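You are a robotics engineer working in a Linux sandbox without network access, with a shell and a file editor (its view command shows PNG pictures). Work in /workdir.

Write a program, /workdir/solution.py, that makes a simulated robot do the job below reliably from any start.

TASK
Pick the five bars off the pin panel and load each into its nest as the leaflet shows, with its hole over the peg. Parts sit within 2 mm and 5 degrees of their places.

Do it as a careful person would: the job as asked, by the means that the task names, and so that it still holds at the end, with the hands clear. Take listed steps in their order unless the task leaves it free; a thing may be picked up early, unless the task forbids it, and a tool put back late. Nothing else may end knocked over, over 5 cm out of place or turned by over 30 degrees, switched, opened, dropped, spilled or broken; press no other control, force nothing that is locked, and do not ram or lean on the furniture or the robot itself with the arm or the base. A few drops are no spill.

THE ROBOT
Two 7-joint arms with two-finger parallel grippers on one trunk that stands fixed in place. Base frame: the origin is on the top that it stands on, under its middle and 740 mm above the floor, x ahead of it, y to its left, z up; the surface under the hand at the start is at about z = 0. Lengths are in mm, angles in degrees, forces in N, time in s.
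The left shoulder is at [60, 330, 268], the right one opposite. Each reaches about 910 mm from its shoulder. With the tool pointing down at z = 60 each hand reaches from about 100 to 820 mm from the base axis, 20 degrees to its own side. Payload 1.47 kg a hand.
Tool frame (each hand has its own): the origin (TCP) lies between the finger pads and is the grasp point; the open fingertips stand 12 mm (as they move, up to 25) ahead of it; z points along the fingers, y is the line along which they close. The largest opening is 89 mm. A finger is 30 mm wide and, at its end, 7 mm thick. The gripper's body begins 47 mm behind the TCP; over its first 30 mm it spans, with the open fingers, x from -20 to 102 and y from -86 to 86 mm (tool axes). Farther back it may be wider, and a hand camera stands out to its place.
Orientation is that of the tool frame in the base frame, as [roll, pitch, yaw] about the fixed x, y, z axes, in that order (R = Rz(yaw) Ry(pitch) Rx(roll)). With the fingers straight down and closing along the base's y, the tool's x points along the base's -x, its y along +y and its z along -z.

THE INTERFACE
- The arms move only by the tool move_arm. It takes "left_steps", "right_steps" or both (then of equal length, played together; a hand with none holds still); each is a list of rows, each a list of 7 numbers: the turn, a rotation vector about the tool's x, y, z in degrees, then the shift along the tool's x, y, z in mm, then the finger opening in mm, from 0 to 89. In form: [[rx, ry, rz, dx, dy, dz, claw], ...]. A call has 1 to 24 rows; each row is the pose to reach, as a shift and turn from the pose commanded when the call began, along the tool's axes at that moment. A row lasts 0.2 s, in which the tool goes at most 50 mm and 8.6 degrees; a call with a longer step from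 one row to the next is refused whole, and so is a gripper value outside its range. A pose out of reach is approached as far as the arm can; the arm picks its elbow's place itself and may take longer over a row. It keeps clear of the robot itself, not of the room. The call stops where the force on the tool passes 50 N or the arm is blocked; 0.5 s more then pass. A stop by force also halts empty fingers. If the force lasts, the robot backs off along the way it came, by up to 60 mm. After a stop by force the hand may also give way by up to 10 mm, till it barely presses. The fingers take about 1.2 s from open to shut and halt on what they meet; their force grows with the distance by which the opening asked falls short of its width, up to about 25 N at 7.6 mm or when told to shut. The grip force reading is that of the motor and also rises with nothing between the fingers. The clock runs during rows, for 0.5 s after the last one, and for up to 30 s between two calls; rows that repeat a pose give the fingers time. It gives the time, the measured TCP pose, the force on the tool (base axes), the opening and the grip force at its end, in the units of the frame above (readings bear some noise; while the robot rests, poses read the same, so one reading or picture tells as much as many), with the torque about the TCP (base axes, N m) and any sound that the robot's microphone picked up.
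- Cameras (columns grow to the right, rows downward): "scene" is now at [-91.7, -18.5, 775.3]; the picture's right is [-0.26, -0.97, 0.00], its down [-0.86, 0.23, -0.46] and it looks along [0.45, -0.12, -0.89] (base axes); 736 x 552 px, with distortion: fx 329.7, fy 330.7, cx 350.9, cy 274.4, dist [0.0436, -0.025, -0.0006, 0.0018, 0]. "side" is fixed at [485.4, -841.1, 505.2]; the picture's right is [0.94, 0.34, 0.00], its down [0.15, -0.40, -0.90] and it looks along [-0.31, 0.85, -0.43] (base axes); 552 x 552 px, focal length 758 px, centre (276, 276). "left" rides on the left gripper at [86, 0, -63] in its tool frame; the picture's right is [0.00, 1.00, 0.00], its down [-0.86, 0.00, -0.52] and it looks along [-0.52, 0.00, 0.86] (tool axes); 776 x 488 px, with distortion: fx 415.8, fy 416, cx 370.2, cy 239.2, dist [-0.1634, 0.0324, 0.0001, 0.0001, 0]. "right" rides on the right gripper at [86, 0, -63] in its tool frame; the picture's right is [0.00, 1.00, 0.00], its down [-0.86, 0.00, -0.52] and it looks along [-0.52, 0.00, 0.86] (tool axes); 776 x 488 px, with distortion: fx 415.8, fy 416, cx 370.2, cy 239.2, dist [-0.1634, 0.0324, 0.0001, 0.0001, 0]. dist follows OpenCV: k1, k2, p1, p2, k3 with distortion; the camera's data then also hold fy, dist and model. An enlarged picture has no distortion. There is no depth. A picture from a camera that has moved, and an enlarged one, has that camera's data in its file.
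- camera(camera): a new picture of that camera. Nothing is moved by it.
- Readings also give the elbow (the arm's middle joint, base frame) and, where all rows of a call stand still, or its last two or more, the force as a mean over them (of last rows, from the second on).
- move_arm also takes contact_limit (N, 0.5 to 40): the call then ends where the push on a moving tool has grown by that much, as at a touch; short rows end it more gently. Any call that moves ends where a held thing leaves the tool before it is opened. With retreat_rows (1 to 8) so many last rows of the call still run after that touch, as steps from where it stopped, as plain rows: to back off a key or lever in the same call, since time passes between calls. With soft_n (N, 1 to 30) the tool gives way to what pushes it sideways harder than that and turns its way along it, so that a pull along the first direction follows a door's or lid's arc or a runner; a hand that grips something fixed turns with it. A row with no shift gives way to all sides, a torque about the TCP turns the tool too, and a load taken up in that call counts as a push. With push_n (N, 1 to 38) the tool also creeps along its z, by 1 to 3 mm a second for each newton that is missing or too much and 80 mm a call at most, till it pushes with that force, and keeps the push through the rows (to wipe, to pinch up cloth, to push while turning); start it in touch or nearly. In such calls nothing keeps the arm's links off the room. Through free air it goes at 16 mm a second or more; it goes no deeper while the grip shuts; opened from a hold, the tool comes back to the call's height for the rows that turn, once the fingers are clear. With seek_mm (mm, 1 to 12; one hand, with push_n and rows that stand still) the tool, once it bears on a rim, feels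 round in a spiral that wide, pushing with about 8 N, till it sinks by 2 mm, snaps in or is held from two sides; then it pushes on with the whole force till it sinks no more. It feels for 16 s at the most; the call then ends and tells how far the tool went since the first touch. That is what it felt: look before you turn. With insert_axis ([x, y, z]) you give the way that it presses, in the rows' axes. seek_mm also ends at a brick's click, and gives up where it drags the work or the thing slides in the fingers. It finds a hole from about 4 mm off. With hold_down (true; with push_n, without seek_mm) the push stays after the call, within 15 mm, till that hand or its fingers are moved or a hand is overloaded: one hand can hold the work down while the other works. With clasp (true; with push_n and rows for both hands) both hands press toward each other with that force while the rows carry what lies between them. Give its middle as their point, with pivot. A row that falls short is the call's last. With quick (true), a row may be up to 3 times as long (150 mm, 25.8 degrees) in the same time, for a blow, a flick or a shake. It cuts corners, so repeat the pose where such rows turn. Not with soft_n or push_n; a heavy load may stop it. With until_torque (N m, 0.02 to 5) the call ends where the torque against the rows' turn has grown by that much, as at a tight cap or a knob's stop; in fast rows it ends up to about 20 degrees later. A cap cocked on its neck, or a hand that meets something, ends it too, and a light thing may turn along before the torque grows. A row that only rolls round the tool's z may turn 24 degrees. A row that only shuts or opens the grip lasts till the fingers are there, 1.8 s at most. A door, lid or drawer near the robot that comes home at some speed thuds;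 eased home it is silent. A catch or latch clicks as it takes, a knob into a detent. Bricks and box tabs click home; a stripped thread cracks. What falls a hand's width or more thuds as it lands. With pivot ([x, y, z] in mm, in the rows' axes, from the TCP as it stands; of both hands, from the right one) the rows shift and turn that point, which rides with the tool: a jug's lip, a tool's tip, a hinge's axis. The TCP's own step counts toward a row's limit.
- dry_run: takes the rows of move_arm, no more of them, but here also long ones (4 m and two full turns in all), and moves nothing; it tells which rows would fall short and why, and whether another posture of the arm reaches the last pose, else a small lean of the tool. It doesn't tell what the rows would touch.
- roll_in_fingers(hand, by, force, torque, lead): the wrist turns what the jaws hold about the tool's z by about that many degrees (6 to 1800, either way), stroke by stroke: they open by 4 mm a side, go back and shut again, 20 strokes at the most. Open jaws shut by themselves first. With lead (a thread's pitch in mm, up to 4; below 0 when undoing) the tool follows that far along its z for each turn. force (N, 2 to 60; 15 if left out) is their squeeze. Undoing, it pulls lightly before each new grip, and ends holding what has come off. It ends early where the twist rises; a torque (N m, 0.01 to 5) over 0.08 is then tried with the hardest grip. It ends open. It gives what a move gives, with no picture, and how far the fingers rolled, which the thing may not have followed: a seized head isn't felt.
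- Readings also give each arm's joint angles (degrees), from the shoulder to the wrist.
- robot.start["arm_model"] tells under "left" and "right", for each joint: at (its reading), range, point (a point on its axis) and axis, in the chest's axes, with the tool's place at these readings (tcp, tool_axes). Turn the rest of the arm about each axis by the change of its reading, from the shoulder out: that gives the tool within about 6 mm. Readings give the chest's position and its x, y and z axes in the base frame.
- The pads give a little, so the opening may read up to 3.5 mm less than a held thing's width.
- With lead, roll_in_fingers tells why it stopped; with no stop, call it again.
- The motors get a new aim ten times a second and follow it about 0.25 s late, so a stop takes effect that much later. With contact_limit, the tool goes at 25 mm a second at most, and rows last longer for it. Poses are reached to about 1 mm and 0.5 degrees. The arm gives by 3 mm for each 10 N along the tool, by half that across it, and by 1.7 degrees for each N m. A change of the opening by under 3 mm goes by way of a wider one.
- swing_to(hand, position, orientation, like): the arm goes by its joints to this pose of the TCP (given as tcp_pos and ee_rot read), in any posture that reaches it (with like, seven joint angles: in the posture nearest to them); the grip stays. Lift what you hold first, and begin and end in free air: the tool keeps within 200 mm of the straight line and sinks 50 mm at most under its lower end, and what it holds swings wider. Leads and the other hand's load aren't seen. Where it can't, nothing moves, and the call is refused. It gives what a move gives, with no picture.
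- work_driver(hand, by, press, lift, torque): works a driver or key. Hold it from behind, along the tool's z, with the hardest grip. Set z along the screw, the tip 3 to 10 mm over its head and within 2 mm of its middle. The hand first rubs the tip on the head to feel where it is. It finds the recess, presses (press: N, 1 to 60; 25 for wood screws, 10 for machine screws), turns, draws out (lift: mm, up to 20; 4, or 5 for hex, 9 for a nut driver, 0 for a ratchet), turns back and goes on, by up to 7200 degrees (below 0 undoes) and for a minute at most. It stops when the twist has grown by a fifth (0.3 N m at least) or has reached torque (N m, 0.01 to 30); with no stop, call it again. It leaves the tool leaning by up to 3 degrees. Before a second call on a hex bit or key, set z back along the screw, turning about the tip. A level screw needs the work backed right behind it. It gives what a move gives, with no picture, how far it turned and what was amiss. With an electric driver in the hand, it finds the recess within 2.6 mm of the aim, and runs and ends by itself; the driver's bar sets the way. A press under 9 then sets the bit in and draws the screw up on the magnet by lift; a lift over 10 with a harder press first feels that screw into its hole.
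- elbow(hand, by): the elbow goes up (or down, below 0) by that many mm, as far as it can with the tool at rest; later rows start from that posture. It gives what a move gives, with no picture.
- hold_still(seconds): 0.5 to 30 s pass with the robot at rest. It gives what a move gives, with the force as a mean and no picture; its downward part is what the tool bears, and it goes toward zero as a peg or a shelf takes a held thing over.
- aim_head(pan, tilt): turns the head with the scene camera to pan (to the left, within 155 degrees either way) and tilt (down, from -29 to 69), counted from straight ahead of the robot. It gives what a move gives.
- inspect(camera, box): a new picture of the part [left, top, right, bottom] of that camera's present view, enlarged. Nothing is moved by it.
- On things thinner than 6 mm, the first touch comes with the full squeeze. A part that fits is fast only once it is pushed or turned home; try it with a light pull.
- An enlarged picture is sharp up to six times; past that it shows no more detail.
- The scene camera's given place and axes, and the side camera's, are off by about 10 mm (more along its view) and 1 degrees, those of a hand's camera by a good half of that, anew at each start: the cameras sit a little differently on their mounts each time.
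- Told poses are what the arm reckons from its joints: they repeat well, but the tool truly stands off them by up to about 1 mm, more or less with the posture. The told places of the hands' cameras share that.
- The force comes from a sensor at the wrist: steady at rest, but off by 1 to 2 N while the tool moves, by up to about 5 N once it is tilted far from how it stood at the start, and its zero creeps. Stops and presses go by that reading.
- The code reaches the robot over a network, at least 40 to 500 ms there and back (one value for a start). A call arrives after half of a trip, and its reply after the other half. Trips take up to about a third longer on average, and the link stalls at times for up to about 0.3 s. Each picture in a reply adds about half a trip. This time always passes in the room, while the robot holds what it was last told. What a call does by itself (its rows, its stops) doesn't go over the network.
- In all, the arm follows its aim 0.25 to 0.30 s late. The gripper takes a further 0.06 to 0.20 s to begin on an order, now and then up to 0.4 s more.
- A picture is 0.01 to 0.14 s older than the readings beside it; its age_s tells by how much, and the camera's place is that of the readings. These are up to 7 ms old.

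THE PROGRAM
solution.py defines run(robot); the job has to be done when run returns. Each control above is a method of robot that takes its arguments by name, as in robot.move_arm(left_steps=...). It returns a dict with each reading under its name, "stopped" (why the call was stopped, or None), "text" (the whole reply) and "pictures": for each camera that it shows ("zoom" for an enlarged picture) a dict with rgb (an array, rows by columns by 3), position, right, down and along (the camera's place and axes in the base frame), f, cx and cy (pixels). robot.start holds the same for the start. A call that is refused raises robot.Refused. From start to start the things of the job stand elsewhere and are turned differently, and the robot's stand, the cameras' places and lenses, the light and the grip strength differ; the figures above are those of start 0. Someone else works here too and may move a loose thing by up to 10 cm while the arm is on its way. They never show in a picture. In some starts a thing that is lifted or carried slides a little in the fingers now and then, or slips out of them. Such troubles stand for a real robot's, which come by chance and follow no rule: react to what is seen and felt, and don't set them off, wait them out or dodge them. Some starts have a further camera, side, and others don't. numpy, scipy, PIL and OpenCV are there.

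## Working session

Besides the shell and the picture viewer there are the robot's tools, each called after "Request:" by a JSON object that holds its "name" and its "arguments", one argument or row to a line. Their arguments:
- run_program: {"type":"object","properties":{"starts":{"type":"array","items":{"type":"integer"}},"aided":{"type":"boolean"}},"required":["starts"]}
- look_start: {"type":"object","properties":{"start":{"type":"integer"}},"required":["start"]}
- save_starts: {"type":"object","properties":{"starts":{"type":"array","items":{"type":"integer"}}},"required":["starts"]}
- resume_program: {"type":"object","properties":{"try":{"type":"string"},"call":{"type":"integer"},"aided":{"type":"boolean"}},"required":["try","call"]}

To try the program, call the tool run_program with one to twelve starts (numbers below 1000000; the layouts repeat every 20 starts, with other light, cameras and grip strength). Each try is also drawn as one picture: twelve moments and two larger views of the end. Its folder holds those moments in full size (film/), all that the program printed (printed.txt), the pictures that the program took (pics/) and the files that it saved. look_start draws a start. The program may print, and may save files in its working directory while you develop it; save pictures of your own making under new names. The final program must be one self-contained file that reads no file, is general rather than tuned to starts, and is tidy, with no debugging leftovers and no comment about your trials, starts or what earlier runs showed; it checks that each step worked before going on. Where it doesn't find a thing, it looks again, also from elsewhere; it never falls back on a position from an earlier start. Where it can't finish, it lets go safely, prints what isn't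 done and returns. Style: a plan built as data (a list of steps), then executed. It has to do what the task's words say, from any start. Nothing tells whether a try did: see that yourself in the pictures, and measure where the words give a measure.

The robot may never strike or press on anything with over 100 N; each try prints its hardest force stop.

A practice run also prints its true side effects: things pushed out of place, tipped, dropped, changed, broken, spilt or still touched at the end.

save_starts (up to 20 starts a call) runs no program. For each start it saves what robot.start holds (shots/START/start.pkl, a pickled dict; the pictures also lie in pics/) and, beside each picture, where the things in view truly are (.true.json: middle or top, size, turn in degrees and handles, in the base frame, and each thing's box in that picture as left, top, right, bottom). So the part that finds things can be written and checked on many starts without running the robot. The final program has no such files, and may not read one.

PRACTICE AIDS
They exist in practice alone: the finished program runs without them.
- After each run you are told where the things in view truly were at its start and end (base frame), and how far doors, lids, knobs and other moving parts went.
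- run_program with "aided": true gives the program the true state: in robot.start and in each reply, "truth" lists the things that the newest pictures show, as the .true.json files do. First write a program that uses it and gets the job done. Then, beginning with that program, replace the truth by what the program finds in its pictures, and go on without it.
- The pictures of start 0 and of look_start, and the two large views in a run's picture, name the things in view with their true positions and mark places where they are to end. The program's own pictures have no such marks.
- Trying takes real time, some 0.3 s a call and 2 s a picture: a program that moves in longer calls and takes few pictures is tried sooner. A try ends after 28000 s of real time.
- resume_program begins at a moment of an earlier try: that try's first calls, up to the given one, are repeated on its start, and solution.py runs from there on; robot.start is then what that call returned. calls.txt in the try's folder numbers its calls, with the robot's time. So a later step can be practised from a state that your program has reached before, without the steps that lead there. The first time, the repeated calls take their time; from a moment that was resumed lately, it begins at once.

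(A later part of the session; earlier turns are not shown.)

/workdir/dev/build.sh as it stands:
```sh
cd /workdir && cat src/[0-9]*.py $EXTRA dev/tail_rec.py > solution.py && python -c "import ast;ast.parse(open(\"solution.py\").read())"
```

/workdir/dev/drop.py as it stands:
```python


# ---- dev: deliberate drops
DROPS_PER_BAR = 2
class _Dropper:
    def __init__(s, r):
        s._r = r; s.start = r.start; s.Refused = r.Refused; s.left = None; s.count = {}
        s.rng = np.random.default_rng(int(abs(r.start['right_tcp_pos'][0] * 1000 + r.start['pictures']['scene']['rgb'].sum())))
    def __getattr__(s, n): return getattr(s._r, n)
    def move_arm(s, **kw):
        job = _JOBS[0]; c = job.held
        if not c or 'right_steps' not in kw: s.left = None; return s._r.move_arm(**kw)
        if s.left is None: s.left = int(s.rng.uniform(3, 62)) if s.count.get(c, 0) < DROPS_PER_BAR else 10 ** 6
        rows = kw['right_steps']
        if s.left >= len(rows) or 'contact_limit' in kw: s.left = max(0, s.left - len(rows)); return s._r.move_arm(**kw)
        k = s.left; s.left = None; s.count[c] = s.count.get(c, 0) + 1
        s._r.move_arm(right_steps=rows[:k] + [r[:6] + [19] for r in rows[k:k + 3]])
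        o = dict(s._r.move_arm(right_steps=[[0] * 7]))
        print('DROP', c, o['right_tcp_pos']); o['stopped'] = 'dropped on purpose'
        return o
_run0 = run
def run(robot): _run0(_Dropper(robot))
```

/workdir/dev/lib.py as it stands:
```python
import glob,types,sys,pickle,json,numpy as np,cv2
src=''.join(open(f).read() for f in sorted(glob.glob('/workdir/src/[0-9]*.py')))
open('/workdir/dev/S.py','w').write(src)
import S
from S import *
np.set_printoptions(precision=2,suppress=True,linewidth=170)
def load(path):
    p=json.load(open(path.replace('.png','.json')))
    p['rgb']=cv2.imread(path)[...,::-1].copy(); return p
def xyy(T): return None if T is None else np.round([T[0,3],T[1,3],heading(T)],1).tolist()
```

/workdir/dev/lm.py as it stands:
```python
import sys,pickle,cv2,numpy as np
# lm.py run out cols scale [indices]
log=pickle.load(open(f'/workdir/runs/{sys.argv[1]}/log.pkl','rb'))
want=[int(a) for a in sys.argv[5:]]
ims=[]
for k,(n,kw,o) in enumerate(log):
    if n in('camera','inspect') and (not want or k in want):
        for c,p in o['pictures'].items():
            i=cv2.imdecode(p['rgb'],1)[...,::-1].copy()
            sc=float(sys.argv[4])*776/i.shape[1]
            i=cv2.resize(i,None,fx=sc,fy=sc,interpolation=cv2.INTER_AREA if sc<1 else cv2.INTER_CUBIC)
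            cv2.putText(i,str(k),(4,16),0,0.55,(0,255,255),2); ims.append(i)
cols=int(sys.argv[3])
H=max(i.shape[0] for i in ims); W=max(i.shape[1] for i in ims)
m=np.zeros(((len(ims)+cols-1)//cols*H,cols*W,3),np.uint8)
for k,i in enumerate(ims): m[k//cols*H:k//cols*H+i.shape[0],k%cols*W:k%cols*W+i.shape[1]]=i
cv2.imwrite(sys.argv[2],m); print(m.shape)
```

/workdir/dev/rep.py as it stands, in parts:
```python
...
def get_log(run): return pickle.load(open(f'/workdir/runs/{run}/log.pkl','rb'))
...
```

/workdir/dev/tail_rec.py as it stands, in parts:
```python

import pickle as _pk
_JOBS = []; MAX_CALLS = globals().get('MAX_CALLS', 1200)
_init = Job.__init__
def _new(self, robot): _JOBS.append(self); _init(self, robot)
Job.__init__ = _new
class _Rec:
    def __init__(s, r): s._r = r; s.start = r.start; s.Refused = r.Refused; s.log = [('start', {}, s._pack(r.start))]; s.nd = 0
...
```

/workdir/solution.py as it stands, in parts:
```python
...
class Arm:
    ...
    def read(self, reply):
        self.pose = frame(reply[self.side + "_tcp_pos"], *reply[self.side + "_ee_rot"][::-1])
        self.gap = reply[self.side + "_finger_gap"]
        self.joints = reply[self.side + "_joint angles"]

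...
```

```bash
cd /workdir; python - <<'E'
p='dev/tail_rec.py'; s=open(p).read()
if '_print' not in s:
    s=s.replace("import pickle as _pk\n","""import pickle as _pk
_print = print; _dbg = open('debug.txt', 'w')
def print(*a):
    _print(len(_R.log) if '_R' in globals() else 0, *a, file=_dbg, flush=True)
    if not str(a[0]).startswith('  '): _print(*a)
""")
    s=s.replace("MAX_CALLS', 1200","MAX_CALLS', 1000")
    open(p,'w').write(s)
E
sed -i 's/^DROPS_PER_BAR = 2/DROPS_PER_BAR = 1/' dev/drop.py; cat dev/build.sh; sed -i 's#cat src/\[0-9\]\*.py $EXTRA dev/tail_rec.py#cat src/[0-9]*.py $EXTRA dev/tail_rec.py#' dev/build.sh; EXTRA=dev/drop.py sh dev/build.sh; tail -5 solution.py
```

```text
cd /workdir && cat src/[0-9]*.py $EXTRA dev/tail_rec.py > solution.py && python -c "import ast;ast.parse(open(\"solution.py\").read())"
    try: _run(r)
    except SystemExit as e: print(e)
    finally:
        r.log.append(('end', {}, r._pack({})))
        _pk.dump(r.log, open('log.pkl', 'wb'))
```

Request:
{"name": "run_program", "arguments": {
  "starts": [117,120,121]
}}

```text
start 117: the program ran to its end; ended at 2492 s after 1200 calls; force stops 0; side effects: none; picture: runs/022_start117/film.png
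truly, at the start (base frame, mm): drilled brass bar middle [207.0, -25.0, 34.0], turned 90.0 degrees; drilled black bar middle [205.0, 95.0, 34.0], turned -90.0 degrees; drilled blue bar middle [205.0, -145.0, 34.0], turned -90.0 degrees; drilled steel bar middle [207.0, 62.0, 27.0], turned 87.0 degrees; drilled red bar middle [205.0, -85.0, 34.0], turned 90.0 degrees; leaflet middle [435.0, -251.0, 133.0], turned -85.0 degrees
truly, at the end (base frame, mm): drilled brass bar middle [208.0, -255.0, 49.0], turned -90.0 degrees; drilled black bar middle [279.0, 134.0, 3.0], turned 180.0 degrees; drilled blue bar middle [208.0, -374.0, 49.0], turned -90.0 degrees; drilled steel bar middle [203.0, 58.0, 31.0], turned -9.0 degrees; drilled red bar middle [208.0, -495.0, 49.0], turned -90.0 degrees
trying again
   [dry 1106] (row 13: the arm would meet the other arm; short by 24.0 mm and 3.0 degrees; no clear posture reaches the last
   [dry 1107] (row 13: the arm would meet the other arm; short by 24.0 mm and 3.0 degrees; no clear posture reaches the last
   [dry 1111] (row 4: the arm would meet the other arm; short by 7.0 mm and 0.0 degrees; no clear posture reaches the last p
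   [dry 1112] (row 4: the arm would meet the other arm; short by 7.0 mm and 0.0 degrees; no clear posture reaches the last p
   [dry 1117] (row 7: the arm would meet the other arm; short by 19.0 mm and 1.0 degrees; no clear posture reaches the last 
   [dry 1118] (row 7: the arm would meet the other arm; short by 19.0 mm and 1.0 degrees; no clear posture reaches the last 
   [dry 1122] (row 6: the arm would meet the other arm; short by 20.0 mm and 0.0 degrees; no clear posture reaches the last 
   [dry 1123] (row 6: the arm would meet the other arm; short by 20.0 mm and 0.0 degrees; no clear posture reaches the last 
   [dry 1130] (row 3: the arm would meet the other arm; short by 11.0 mm and 0.0 degrees; no clear posture reaches the last 
   [dry 1131] (row 3: the arm would meet the other arm; short by 11.0 mm and 0.0 degrees; no clear posture reaches the last 
   [refused] swing_to it found no way there; nothing moved
   [dry 1162] (row 18: the arm would meet the other arm; short by 28.0 mm and 0.0 degrees; no clear posture reaches the last
   [dry 1163] (row 8: the arm would meet the other arm; short by 8.0 mm and 2.0 degrees; no clear posture reaches the last p
   [dry 1166] (row 1: the arm would meet the other arm; short by 24.0 mm and 0.0 degrees; no clear posture reaches the last 
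the arm fell short; trying again
   [dry 1186] (row 13: the arm would meet the other arm; short by 23.0 mm and 3.0 degrees; no clear posture reaches the last
   [dry 1187] (row 13: the arm would meet the other arm; short by 23.0 mm and 3.0 degrees; no clear posture reaches the last
   [dry 1191] (row 4: the arm would meet the other arm; short by 7.0 mm and 0.0 degrees; no clear posture reaches the last p
   [dry 1192] (row 4: the arm would meet the other arm; short by 7.0 mm and 0.0 degrees; no clear posture reaches the last p
   [dry 1197] (row 7: the arm would meet the other arm; short by 19.0 mm and 1.0 degrees; no clear posture reaches the last 
   [dry 1198] (row 7: the arm would meet the other arm; short by 19.0 mm and 1.0 degrees; no clear posture reaches the last 
dev: too many calls

start 120: the program ran to its end; ended at 602 s after 336 calls; force stops 0; side effects: none; picture: runs/022_start120/film.png
truly, at the start (base frame, mm): drilled brass bar middle [209.0, 98.0, 27.0], turned 87.0 degrees; drilled black bar middle [205.0, 195.0, 34.0], turned -90.0 degrees; drilled blue bar middle [205.0, -45.0, 34.0], turned -90.0 degrees; drilled steel bar middle [205.0, 135.0, 34.0], turned 90.0 degrees; drilled red bar middle [201.0, 37.0, 27.0], turned 90.0 degrees; leaflet middle [521.0, -167.0, 133.0], turned -96.0 degrees
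truly, at the end (base frame, mm): drilled brass bar middle [208.0, -155.0, 49.0], turned -89.0 degrees; drilled black bar middle [208.0, -215.0, 49.0], turned -90.0 degrees; drilled blue bar middle [208.0, -275.0, 49.0], turned -90.0 degrees; drilled steel bar middle [208.0, -335.0, 49.0], turned -90.0 degrees; drilled red bar middle [208.0, -394.0, 49.0], turned -90.0 degrees; leaflet middle [521.0, -167.0, 133.0], turned -96.0 degrees
3  0.   -0.15  0.22] 0.83 0.9 0.25
  pick steel z 33.9 tip [ 0.   0.  -4.5] lean -15 22.0 to [ 207.78 -334.69   49.01]
   refit steel [ 0.24 -0.02  0.01  0.    0.09 -0.02] 1.0 1.0 0.0
   refit steel [ 0.05 -0.02 -0.02 -0.01  0.05  0.02] 1.0 0.98 0.0
   grip [ 0.59  0.01 -0.75 -0.02 -0.29  0.03] 12.7
   hand steel [ 0.04 -0.05 -0.2  -0.12 -0.08 -0.05] 0.91 5
DROP steel [211.6, -334.8, 80.5]
the steel bar has left the fingers; trying again
   found steel [ 208.12 -334.46   48.92] [ 0.01  0.08 -0.28]
  pick red z 26.9 tip [ 0.  0. -2.] lean 0 22.0 to [204.95  15.31  34.  ]
   refit red [-0.1   0.06  0.02 -0.   -0.03 -0.03] 1.0 1.0 0.0
   refit red [ 0.01  0.13 -0.01 -0.    0.05  0.06] 1.0 1.0 0.25
   grip [ 0.04  0.45 -0.14  0.01  0.1   0.27] 12.7
DROP red [201.0, 37.7, 101.3]
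the red bar has left the fingers; trying again
   found red [201.9   37.03  26.97] [   0.05    0.06 -176.51]
  pick red z 27.0 tip [ 0.  0. -2.] lean 0 22.0 to [204.95  15.31  34.  ]
   refit red [-0.14  0.07  0.02  0.   -0.02 -0.11] 1.0 1.0 0.25
   refit red [ 0.02  0.18 -0.01  0.    0.06  0.1 ] 1.0 1.0 0.35
   grip [-0.36 -0.26 -0.04 -0.08  0.02  0.07] 13.2
   hand red [ 0.03  0.02 -0.36 -0.16 -0.14 -0.15] 1.0 9
   hand red [-0.02  0.03 -0.41 -0.1  -0.15 -0.1 ] 1.0 6
   down 0.0 [-0.33  0.33 11.53 -0.05 -0.14 -0.2 ]
   refit red [ 0.38  0.14  0.01 -0.   -0.04  0.31] 1.0 1.0 0.25
  pick red z 34.0 tip [ 0.   0.  -4.5] lean -12 22.0 to [ 207.73 -394.69   49.01]
   refit red [ 0.22  0.04  0.    0.   -0.04  0.  ] 1.0 1.0 0.0
   refit red [ 0.05  0.06 -0.04 -0.    0.12  0.  ] 1.0 0.93 0.25
   grip [-0.15  0.16 -0.08 -0.19  0.08  0.  ] 12.7
   hand red [ 0.05 -0.05  0.12 -0.16  0.1   0.01] 0.96 3
   hand red [ 0.04 -0.02  0.11 -0.17  0.1  -0.11] 0.97 3
   down 0.3 [ 1.85 -0.3  11.61  0.2  -0.16  0.09]
   refit red [-0.39  0.48  0.01 -0.    0.26 -0.25] 1.0 1.0 0.0
  pick brass z 26.9 tip [ 0.  0. -2.] lean 0 22.0 to [ 207.9  -154.69   49.01]
   refit brass [-0.24  1.69 -0.    0.   -0.1   2.06] 1.0 1.0 0.0
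   refit brass [ 0.01  0.05 -0.03  0.   -0.09 -0.06] 0.99 1.0 0.25
   grip [ 0.05  0.35 -0.27  0.07 -0.05 -0.21] 12.7
   hand brass [-0.02 -0.   -0.22  0.3  -0.14  0.01] 1.0 11
DROP brass [209.2, -154.6, 83.2]
the brass bar has left the fingers; trying again
   found brass [ 207.88 -154.51   48.98] [-0.07  0.02  0.76]
   check red 1.12 1.0 0.87
   check brass 0.56 0.97 1.0
   check blue 0.35 1.0 1.0
   check black 0.56 0.85 0.83
   check steel 0.5 0.99 0.99
all five bars are in their nests

start 121: the program ran to its end; ended at 2741 s after 1200 calls; force stops 0; side effects: none; picture: runs/022_start121/film.png
truly, at the start (base frame, mm): drilled brass bar middle [161.0, -158.0, 34.0], turned 135.0 degrees; drilled black bar middle [102.0, -79.0, 27.0], turned -43.0 degrees; drilled blue bar middle [247.0, -240.0, 34.0], turned -45.0 degrees; drilled steel bar middle [120.0, -113.0, 34.0], turned 135.0 degrees; drilled red bar middle [222.0, -212.0, 27.0], turned 136.0 degrees; leaflet middle [427.0, -114.0, 133.0], turned -49.0 degrees
truly, at the end (base frame, mm): drilled brass bar middle [328.0, -316.0, 49.0], turned -45.0 degrees; drilled black bar middle [179.0, -29.0, 7.0], turned 70.0 degrees; drilled blue bar middle [412.0, -401.0, 49.0], turned -45.0 degrees; drilled steel bar middle [123.0, -109.0, 31.0], turned 100.0 degrees; drilled red bar middle [497.0, -486.0, 49.0], turned -45.0 degrees; leaflet middle [427.0, -114.0, 133.0], turned -49.0 degrees
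eside the red bar; trying again
   found red [164.72  -1.8    2.94] [-0.    0.04 37.34]
  pick red z 2.9 tip [-9.   0.  -0.5] lean 3 22.0 to [ 72.7  -74.84  34.12]
   refit red [ 1.   -0.7  -0.01 -0.   -0.03 -0.07] 1.0 1.0 0.0
   refit red [ 0.14 -0.5  -0.04 -0.   -0.04  0.15] 1.0 1.0 0.5
   grip [-0.41 -0.38 -0.15 -0.11 -0.03  0.01] 12.7
   hand red [ 0.22  0.14 -0.44 -0.53  0.16  0.04] 1.0 2
   hand red [ 0.15  0.15 -0.45  0.01  0.2   0.04] 1.0 2
   down 0.6 [-1.02  0.6  12.08  0.76 -0.11  0.07]
   refit red [-0.09  0.   -0.04  0.   -0.12 -0.07] 1.0 1.0 0.25
  pick red z 34.1 tip [-1.5  0.  -7. ] lean 0 22.0 to [ 495.9  -485.96   48.95]
   refit red [-0.2  -0.07 -0.01  0.    0.08  0.09] 1.0 1.0 0.0
   refit red [ 0.05  0.03  0.05  0.01 -0.1   0.01] 1.0 1.0 0.0
   grip [-0.19 -0.07 -0.3   0.06 -0.04  0.13] 12.7
   hand red [ 0.1  -0.11 -0.02 -0.27 -0.16 -0.04] 1.0 9
   hand red [-0.05 -0.13  0.1  -0.06 -0.11  0.  ] 1.0 6
   down 0.8 [-0.17 -0.71 12.23  0.02 -0.04 -0.02]
   refit red [-0.41 -0.29  0.02 -0.   -0.03  0.03] 0.97 0.88 0.56
  pick steel z 51.8 tip [13.5 -2.5 -0. ] lean -36 13.0 to None
   refit steel [-1.21 -0.1  -0.19 -0.09 -4.26 -0.06] 0.57 0.0 inf
   refit steel [-1.36 -0.38 -0.65  4.45 -4.49  1.37] 0.67 1.0 4.37
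   grip [-0.38  0.79  0.41 -0.02  0.12 -0.06] 0.0
the fingers closed to 0.0 mm on the steel bar; trying again
   [dry 1083] (row 14: the arm is stretched; short by 12.0 mm and 2.0 degrees; another posture of the arm reaches the last p
   [refused] swing_to it found no way there; nothing moved
   found steel [ 124.85 -109.9    29.09] [-70.9    0.3   99.79]
  pick steel z 29.1 tip [ 0.   -2.91  1.06] lean 0 15.5 to None
   refit steel [  -1.26   -0.01   -2.39   -0.2   -29.2  -177.49] 0.75 1.0 4.47
the steel bar does not lie as it seemed; trying again
  pick steel z 28.3 tip [0.  3.9 0. ] lean 0 13.0 to None
   refit steel [ 0.78 -0.3   0.11 -0.27 -0.09  0.11] 0.75 1.0 inf
the steel bar does not lie as it seemed; trying again
  pick steel z 28.0 tip [10.5 -2.5 -0. ] lean 0 13.0 to None
   refit steel [ 0.58 -0.1   0.02  0.28  0.04 -0.38] 0.75 1.0 inf
   refit steel [ 0.44 -0.6   0.02 -0.07 -0.07 -0.52] 1.0 1.0 inf
the steel bar does not lie as it seemed; trying again
  pick steel z 27.3 tip [ 9.  -1.7 -0. ] lean 0 13.0 to None
   refit steel [ 0.58 -0.22  0.02 -0.51  0.07 -0.13] 0.75 1.0 inf
   refit steel [-0.03  0.5  -0.02 -0.32 -0.08  0.17] 1.0 1.0 inf
the fingers met something beside the steel bar; trying again
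dev: too many calls
```

```bash
cd /workdir; grep -c _print dev/tail_rec.py; grep -v '^   \[dry\|^   hand\|^   grip\|^   down' runs/022_start117/printed.txt | cut -c1-140 | head -90
```

```text
1
  pick blue z 33.9 tip [ 0.   0.  -4.5] lean -12 22.0 to [ 207.96 -375.55   49.01]
   refit blue [ 0.22 -0.25  0.01 -0.    0.07  0.06] 1.0 1.0 0.25
   refit blue [ 0.04 -0.02 -0.05  0.02 -0.03  0.02] 1.0 0.97 0.35
   refit blue [ 0.14  0.54  0.05 -0.    0.2   0.13] 0.97 0.91 0.25
  pick red z 33.9 tip [ 0.  0. -7.] lean 0 22.0 to [ 207.79 -495.55   49.01]
   refit red [-0.11  0.19  0.01 -0.01 -0.12 -0.07] 1.0 1.0 0.25
   refit red [-0.05  0.03 -0.04 -0.02 -0.04  0.06] 1.0 1.0 0.35
DROP red [205.4, -84.9, 111.6]
the red bar has left the fingers; trying again
   found red [205.71 -84.51  26.95] [-0.03  0.08 51.01]
  pick red z 27.0 tip [-10.5   0.    4.2] lean -24 20.0 to None
   refit red [-0.01 -0.01 -0.02 -0.   -0.06 -0.13] 1.0 1.0 0.0
   refit red [ 0.01 -0.44 -0.   -0.02 -0.01 -0.05] 1.0 0.93 0.5
   aside [295.36 -75.62   5.52] [-0.   -0.34 -0.94]
   found red [295.52 -75.49   3.  ] [ 0.03  0.07 89.66]
  pick red z 3.0 tip [ 0.  0. -2.] lean 0 22.0 to [ 207.79 -495.55   49.01]
   refit red [-0.26  0.11  0.01  0.   -0.1   0.03] 1.0 1.0 0.25
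   refit red [ 0.   -0.13 -0.   -0.   -0.04 -0.08] 1.0 1.0 0.35
   refit red [ 0.3  -0.21  0.04 -0.   -0.17 -0.25] 0.97 0.8 0.56
  pick brass z 33.9 tip [ 0.   0.  -4.5] lean -12 22.0 to [ 208.14 -255.55   49.01]
   refit brass [ 0.29  0.11  0.04 -0.    0.19  0.08] 1.0 1.0 0.0
   refit brass [ 0.03 -0.    0.01 -0.    0.06 -0.  ] 1.0 0.95 0.0
DROP brass [213.1, -255.3, 110.8]
the brass bar has left the fingers; trying again
   found brass [ 213.21 -221.67   34.27] [89.97  0.16 14.31]
  pick brass z 34.3 tip [-1.5 -0.9 -0. ] lean -6 13.0 to None
   refit brass [ 0.49  0.38 -0.05  1.17  0.03 -0.3 ] 0.75 1.0 inf
   refit brass [-0.12  1.16 -0.05 -0.61 -0.11 -0.2 ] 1.0 1.0 inf
   aside [315.47  14.35   9.86] [-0.04 -0.59 -0.81]
   found brass [315.42  10.85   4.95] [88.85 -0.39  0.65]
  pick brass z 5.0 tip [ 0.  -3.3 -0. ] lean 0 13.0 to None
   refit brass [ 0.89  1.52 -0.4   0.43 -0.14 -0.42] 0.75 1.0 inf
   refit brass [-0.06  2.68 -0.11  0.3   0.02 -1.49] 1.0 1.0 inf
   aside [315.47  14.35  10.54] [-0.   -0.59 -0.81]
   found brass [314.56   7.52   5.62] [89.13 -0.66  0.22]
  pick brass z 5.6 tip [ 0.  -4.1 -0. ] lean 0 13.0 to None
   refit brass [ 0.47  1.55 -0.34  0.71 -0.05 -1.  ] 0.75 1.0 inf
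   refit brass [-1.02  3.48 -0.23  0.25 -0.04 -1.37] 1.0 1.0 inf
   aside [315.47  14.35  11.55] [-0.   -0.59 -0.81]
   found brass [315.96   3.06   3.04] [-0.07  0.02  0.26]
  pick brass z 3.0 tip [ 0.  0. -2.] lean 0 22.0 to [205.5   34.5   33.96]
   refit brass [-0.51  0.12  0.02 -0.   -0.1  -0.01] 1.0 1.0 0.25
   refit brass [ 0.03  0.18  0.02  0.   -0.09 -0.03] 1.0 1.0 0.35
   refit brass [ 0.82 -0.01  0.02  0.   -0.12 -0.18] 1.0 1.0 0.25
  pick brass z 34.0 tip [ 0.   0.  -4.5] lean -12 18.0 to [ 208.14 -255.55   49.01]
   refit brass [ 0.57 -0.1   0.01  0.    0.04 -0.02] 0.99 1.0 0.25
   refit brass [ 0.1  -0.12 -0.07  0.    0.14  0.03] 0.92 0.93 0.35
   refit brass [-0.29  0.31  0.04 -0.01  0.11  0.01] 1.0 0.81 0.0
  pick black z 33.9 tip [ 0.   0.  -4.5] lean -15 22.0 to [ 208.05 -315.55   49.01]
   refit black [0.22 0.01 0.   0.   0.05 0.02] 0.83 1.0 0.0
   refit black [ 0.01 -0.02 -0.08  0.01 -0.05  0.07] 0.93 1.0 0.0
DROP black [212.2, 94.8, 101.5]
the black bar has left the fingers; trying again
   found black [206.53  99.76  37.8 ] [60.81  0.31 -0.12]
  pick black z 37.8 tip [ 0.  -6.5 -0. ] lean 0 13.0 to None
   refit black [-0.74 -0.23  0.16 -0.24 -0.07  0.34] 0.75 1.0 inf
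   refit black [-0.37 -0.13 -0.   -0.21  0.02 -0.5 ] 1.0 1.0 inf
   [refused] swing_to it found no way there; nothing moved
   aside [215.7  194.48  13.21] [-0.42 -0.41 -0.81]
the black bar found nothing to lie on; trying again
   [refused] swing_to it found no way there; nothing moved
   aside [235.7  194.46  13.21] [-0.59  0.   -0.81]
the black bar found nothing to lie on; trying again
   [refused] swing_to it found no way there; nothing moved
   aside [255.7  194.43  13.21] [-0.41  0.42 -0.81]
the black bar found nothing to lie on; trying again
   [refused] swing_to it found no way there; nothing moved
   aside [275.7  194.41  13.21] [-0.41  0.42 -0.81]
the black bar found nothing to lie on; trying again
   [refused] swing_to it found no way there; nothing moved
   aside [295.7  194.38  13.21] [ 0.    0.58 -0.81]
the black bar found nothing to lie on; trying again
the arm fell short; trying again
   aside [275.67 164.41  13.21] [-0.41 -0.41 -0.81]
the black bar found nothing to lie on; trying again
the arm fell short; trying again
   aside [275.67 164.41  13.21] [-0.41 -0.41 -0.81]
the black bar found nothing to lie on; trying again
the arm fell short; trying again
could not load the black bar into nest 2: it failed too often
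   aside [275.67 164.41  13.21] [-0.42 -0.41 -0.81]
the black bar found nothing to lie on; trying again
   aside [275.67 164.41  13.21] [-0.42 -0.42 -0.81]
the black bar found nothing to lie on; trying again
   aside [275.67 164.41  13.21] [-0.41 -0.41 -0.81]
the black bar found nothing to lie on; trying again
the arm fell short; trying again
   aside [275.67 164.41  13.21] [-0.42 -0.41 -0.81]
the black bar found nothing to lie on; trying again
the arm fell short; trying again
```

```bash
cd /workdir; grep -v '^   \[dry\|^   hand\|^   grip\|^   down' runs/022_start121/printed.txt | cut -c1-140 | head -100
```

```text
  pick blue z 34.1 tip [ 0.  0. -7.] lean -3 22.0 to [ 410.96 -401.19   48.95]
   refit blue [ 0.17 -0.31 -0.01  0.01 -0.05 -0.06] 1.0 1.0 0.25
   refit blue [ 0.01 -0.05 -0.04  0.01 -0.08  0.  ] 1.0 1.0 0.25
   refit blue [0.52 0.01 0.01 0.   0.06 0.47] 1.0 0.78 0.25
  pick brass z 34.0 tip [ 0.  0. -7.] lean 6 22.0 to [ 326.02 -316.43   48.95]
   refit brass [-0.18  0.06  0.01  0.   -0.05  0.04] 1.0 1.0 0.25
   refit brass [-0.16  0.03 -0.02  0.   -0.13  0.03] 0.99 1.0 0.25
   refit brass [ 0.02 -0.36  0.02 -0.   -0.01  0.  ] 1.0 1.0 0.5
  pick steel z 34.0 tip [ 0.  0. -7.] lean 0 22.0 to [ 453.43 -443.58   48.95]
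   refit steel [-0.07 -0.05  0.03  0.   -0.14  0.08] 1.0 1.0 0.0
   refit steel [-0.07  0.12  0.06  0.01 -0.26 -0.06] 0.9 0.99 0.35
DROP steel [119.6, -113.7, 111.8]
the steel bar has left the fingers; trying again
   [refused] swing_to it found no way there; nothing moved
   [refused] swing_to it found no way there; nothing moved
   [refused] swing_to it found no way there; nothing moved
   [refused] swing_to it found no way there; nothing moved
could not load the steel bar into nest 4: the steel bar is not to be seen
  pick black z 27.1 tip [-7.5  0.  -2. ] lean 0 22.0 to [ 72.7  -74.84  34.12]
   refit black [-0.46  1.69 -0.02 -0.    0.05  1.61] 0.91 1.0 0.25
   refit black [-0.04  0.03 -0.06 -0.    0.09  0.04] 0.87 1.0 0.25
the fingers met something beside the black bar; trying again
   found black [ 99.2  -78.19  27.06] [ 0.01 -0.04 48.28]
  pick black z 27.1 tip [-6.   0.  -0.5] lean -6 22.0 to [ 76.23 -71.3   34.12]
   refit black [-0.22  0.06 -0.02  0.    0.06  0.06] 0.92 1.0 0.0
   refit black [-0.01  0.01 -0.03 -0.01  0.05  0.02] 0.88 1.0 0.0
the fingers met something beside the black bar; trying again
   found black [ 99.23 -78.18  27.07] [ 0.   -0.03 48.25]
  pick black z 27.1 tip [-6.   0.  -0.5] lean -6 22.0 to [ 76.23 -71.3   34.12]
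   refit black [0.14 0.02 0.01 0.   0.07 0.04] 0.83 1.0 0.25
   refit black [-0.05  0.09 -0.02  0.   -0.05 -0.06] 0.87 1.0 0.25
the fingers met something beside the black bar; trying again
   found black [ 99.2  -78.19  27.05] [ 0.01 -0.02 48.27]
  pick black z 27.1 tip [-7.5  0.  -2. ] lean 0 22.0 to [ 72.7  -74.84  34.12]
   refit black [ 0.03  0.    0.    0.    0.01 -0.01] 0.83 1.0 0.0
   refit black [ 0.02  0.04 -0.02  0.    0.02 -0.03] 0.84 1.0 0.0
the fingers met something beside the black bar; trying again
   found black [ 99.2  -78.17  27.08] [ 0.01 -0.04 48.28]
  pick black z 27.1 tip [-9.   0.  -0.5] lean 6 22.0 to [ 72.7  -74.84  34.12]
   refit black [-0.47  0.03 -0.03 -0.    0.12  0.04] 0.84 1.0 0.25
   refit black [ 0.03  0.02 -0.06 -0.01  0.18 -0.01] 0.9 1.0 0.25
the fingers met something beside the black bar; trying again
   found black [ 99.2  -78.18  27.06] [ 0.01 -0.02 48.25]
  pick black z 27.1 tip [-9.   0.  -0.5] lean 6 22.0 to [ 72.7  -74.84  34.12]
   refit black [-0.05  0.    0.01  0.    0.04 -0.06] 0.91 1.0 0.0
   refit black [ 0.08 -0.01  0.02 -0.01  0.1   0.07] 0.91 0.93 0.35
the fingers met something beside the black bar; trying again
   found black [ 99.   -78.06  27.05] [ 0.01 -0.03 47.38]
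  pick black z 27.0 tip [-9.   0.   2.6] lean -18 20.0 to None
   refit black [-0.24  0.08 -0.02  0.    0.02  0.01] 1.0 1.0 0.0
   refit black [ 0.06 -0.   -0.02 -0.    0.05 -0.  ] 0.96 1.0 0.0
the fingers met something beside the black bar; trying again
   found black [ 99.02 -78.07  27.06] [-0.   -0.03 47.29]
  pick black z 27.1 tip [-9.   0.   2.6] lean -18 20.0 to None
   refit black [0.18 0.04 0.01 0.   0.07 0.05] 0.89 1.0 0.25
   refit black [-0.02  0.07 -0.05  0.01 -0.03 -0.  ] 0.9 0.99 0.0
the fingers met something beside the black bar; trying again
   found black [ 99.09 -78.14  27.13] [ 0.01 -0.02 47.37]
  pick black z 27.1 tip [-12.    0.    1.8] lean -12 20.0 to None
   refit black [ 0.15  0.15 -0.    0.    0.01 -0.02] 0.83 1.0 0.25
   refit black [ 0.11 -0.11 -0.03 -0.    0.1   0.08] 0.85 1.0 0.35
the fingers met something beside the black bar; trying again
   found black [ 99.   -78.06  27.05] [ 0.01 -0.03 47.37]
  pick black z 27.1 tip [-13.5   0.    1. ] lean -12 20.0 to None
   refit black [-0.24  0.05 -0.02 -0.    0.04  0.05] 0.98 1.0 0.0
   refit black [-0.02  0.01 -0.05  0.    0.13 -0.03] 0.92 1.0 0.25
DROP black [130.4, -53.1, 112.1]
the black bar has left the fingers; trying again
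   [refused] swing_to it found no way there; nothing moved
could not load the black bar into nest 2: the black bar is not to be seen
  pick red z 27.0 tip [ 0.   0.  -0.5] lean 6 22.0 to [ 495.9  -485.96   48.95]
   refit red [-0.1   0.2   0.   -0.01 -0.04 -0.08] 1.0 1.0 0.0
   refit red [-0.05  0.08 -0.05 -0.01  0.04 -0.06] 1.0 1.0 0.25
DROP red [222.7, -210.6, 111.7]
the red bar has left the fingers; trying again
   found red [ 218.4  -198.55   27.06] [ -0.    -0.   154.07]
  pick red z 27.1 tip [-27.    0.   -2.2] lean 0 20.0 to None
   refit red [-0.16  0.04 -0.01 -0.    0.05  0.02] 1.0 1.0 0.25
   refit red [ 0.    0.04 -0.01 -0.01 -0.05 -0.05] 1.0 1.0 0.25
   aside [168.1   -7.58   3.19] [-0.  0. -1.]
   found red [164.35  -1.71   2.96] [-0.    0.05 37.42]
  pick red z 3.0 tip [ 0.  0. -2.] lean 0 22.0 to [ 495.9  -485.96   48.95]
   refit red [ 0.25 -1.55 -0.01 -0.    0.08  0.02] 1.0 1.0 0.25
   refit red [ 0.29  0.26  0.03  0.01  0.1  -0.07] 1.0 1.0 0.56
the fingers met something beside the red bar; trying again
   found red [164.37  -1.74   2.96] [-0.01  0.04 37.46]
  pick red z 3.0 tip [ 0.  0. -2.] lean 0 22.0 to [ 495.9  -485.96   48.95]
   refit red [ 0.71 -0.99  0.    0.    0.01 -0.06] 1.0 1.0 0.0
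   refit red [-0.01  0.13 -0.01  0.01 -0.04  0.03] 1.0 1.0 0.25
the fingers met something beside the red bar; trying again
   found red [164.39  -1.73   2.99] [-0.02  0.06 37.4 ]
  pick red z 3.0 tip [-1.5  0.  -0.5] lean 6 22.0 to [ 495.9  -485.96   48.95]
   refit red [ 1.11 -1.8  -0.02 -0.    0.14  0.04] 1.0 1.0 0.25
   refit red [-0.02  0.2  -0.03  0.    0.18 -0.07] 1.0 1.0 0.35
the fingers met something beside the red bar; trying again
   found red [164.36  -1.79   2.98] [-0.01  0.02 37.4 ]
  pick red z 3.0 tip [-1.5  0.  -0.5] lean 6 22.0 to [ 495.9  -485.96   48.95]
   refit red [ 0.81 -1.04 -0.02  0.   -0.04 -0.01] 1.0 1.0 0.0
   refit red [ 0.02  0.   -0.04 -0.   -0.08  0.02] 1.0 1.0 0.25
the fingers met something beside the red bar; trying again
```

```bash
cd /workdir; grep -n _print dev/tail_rec.py; cat > dev/t55.py <<'E'
from rep import *
log=get_log(sys.argv[1])
for k,(n,kw,o) in enumerate(log):
    if n=='move_arm' and not isinstance(o,str) and o.get('stopped')=='dropped on purpose' or (n=='move_arm' and not isinstance(o,str) and 'left the tool' in (o.get('stopped') or '')):
        print(k,o['bench']['held'],o['right_tcp_pos'],[j for j in range(k,min(k+40,len(log))) if log[j][0]=='camera'][:8])
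E
cd dev; python t55.py 022_start121; python t55.py 022_start117
```

```text
34:    np.set_printoptions(precision=2, suppress=True, linewidth=170)
```

```bash
cd /workdir; python - <<'E'
p='dev/tail_rec.py'; s=open(p).read()
s=s.replace("import pickle as _pk\n","""import pickle as _pk
_print = print; _dbg = open('debug.txt', 'w')
def print(*a):
    _print(len(_R.log) if '_R' in globals() else 0, *a, file=_dbg, flush=True)
    if not str(a[0]).startswith('  '): _print(*a)
""")
s=s.replace("MAX_CALLS', 1200","MAX_CALLS', 800")
open(p,'w').write(s)
E
cat > dev/t55.py <<'E'
from rep import *
log=get_log(sys.argv[1])
for k,(n,kw,o) in enumerate(log):
    if n=='move_arm' and kw.get('right_steps')==[[0]*7] and o['bench']['held']:
        print(k,o['bench']['held'],o['right_tcp_pos'],[j for j in range(k,min(k+40,len(log))) if log[j][0]=='camera'][:8])
E
cd dev; python t55.py 022_start121; python t55.py 022_start117
```

```text
104 steel [119.6, -113.7, 111.8] [110, 113, 116, 119, 122, 125, 128, 133]
456 black [130.4, -53.1, 112.1] [461, 464, 467, 470, 473, 476]
611 red [222.7, -210.6, 111.7] [614, 617, 622, 627, 649]
76 red [205.4, -84.9, 111.6] [83, 87, 92, 94, 112]
173 brass [213.1, -255.3, 110.8] [177, 180, 183, 186, 189, 192, 195, 198]
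379 black [212.2, 94.8, 101.5] [391, 394, 397, 400, 403, 406, 409, 412]
761 steel [202.4, 62.4, 112.1] [766, 769, 772, 775, 778, 781, 792]
```

```bash
cd /workdir; python dev/lm.py 022_start121 /tmp/a.png 2 1.0 110 113 461 464
```

```text
(976, 1552, 3)
```

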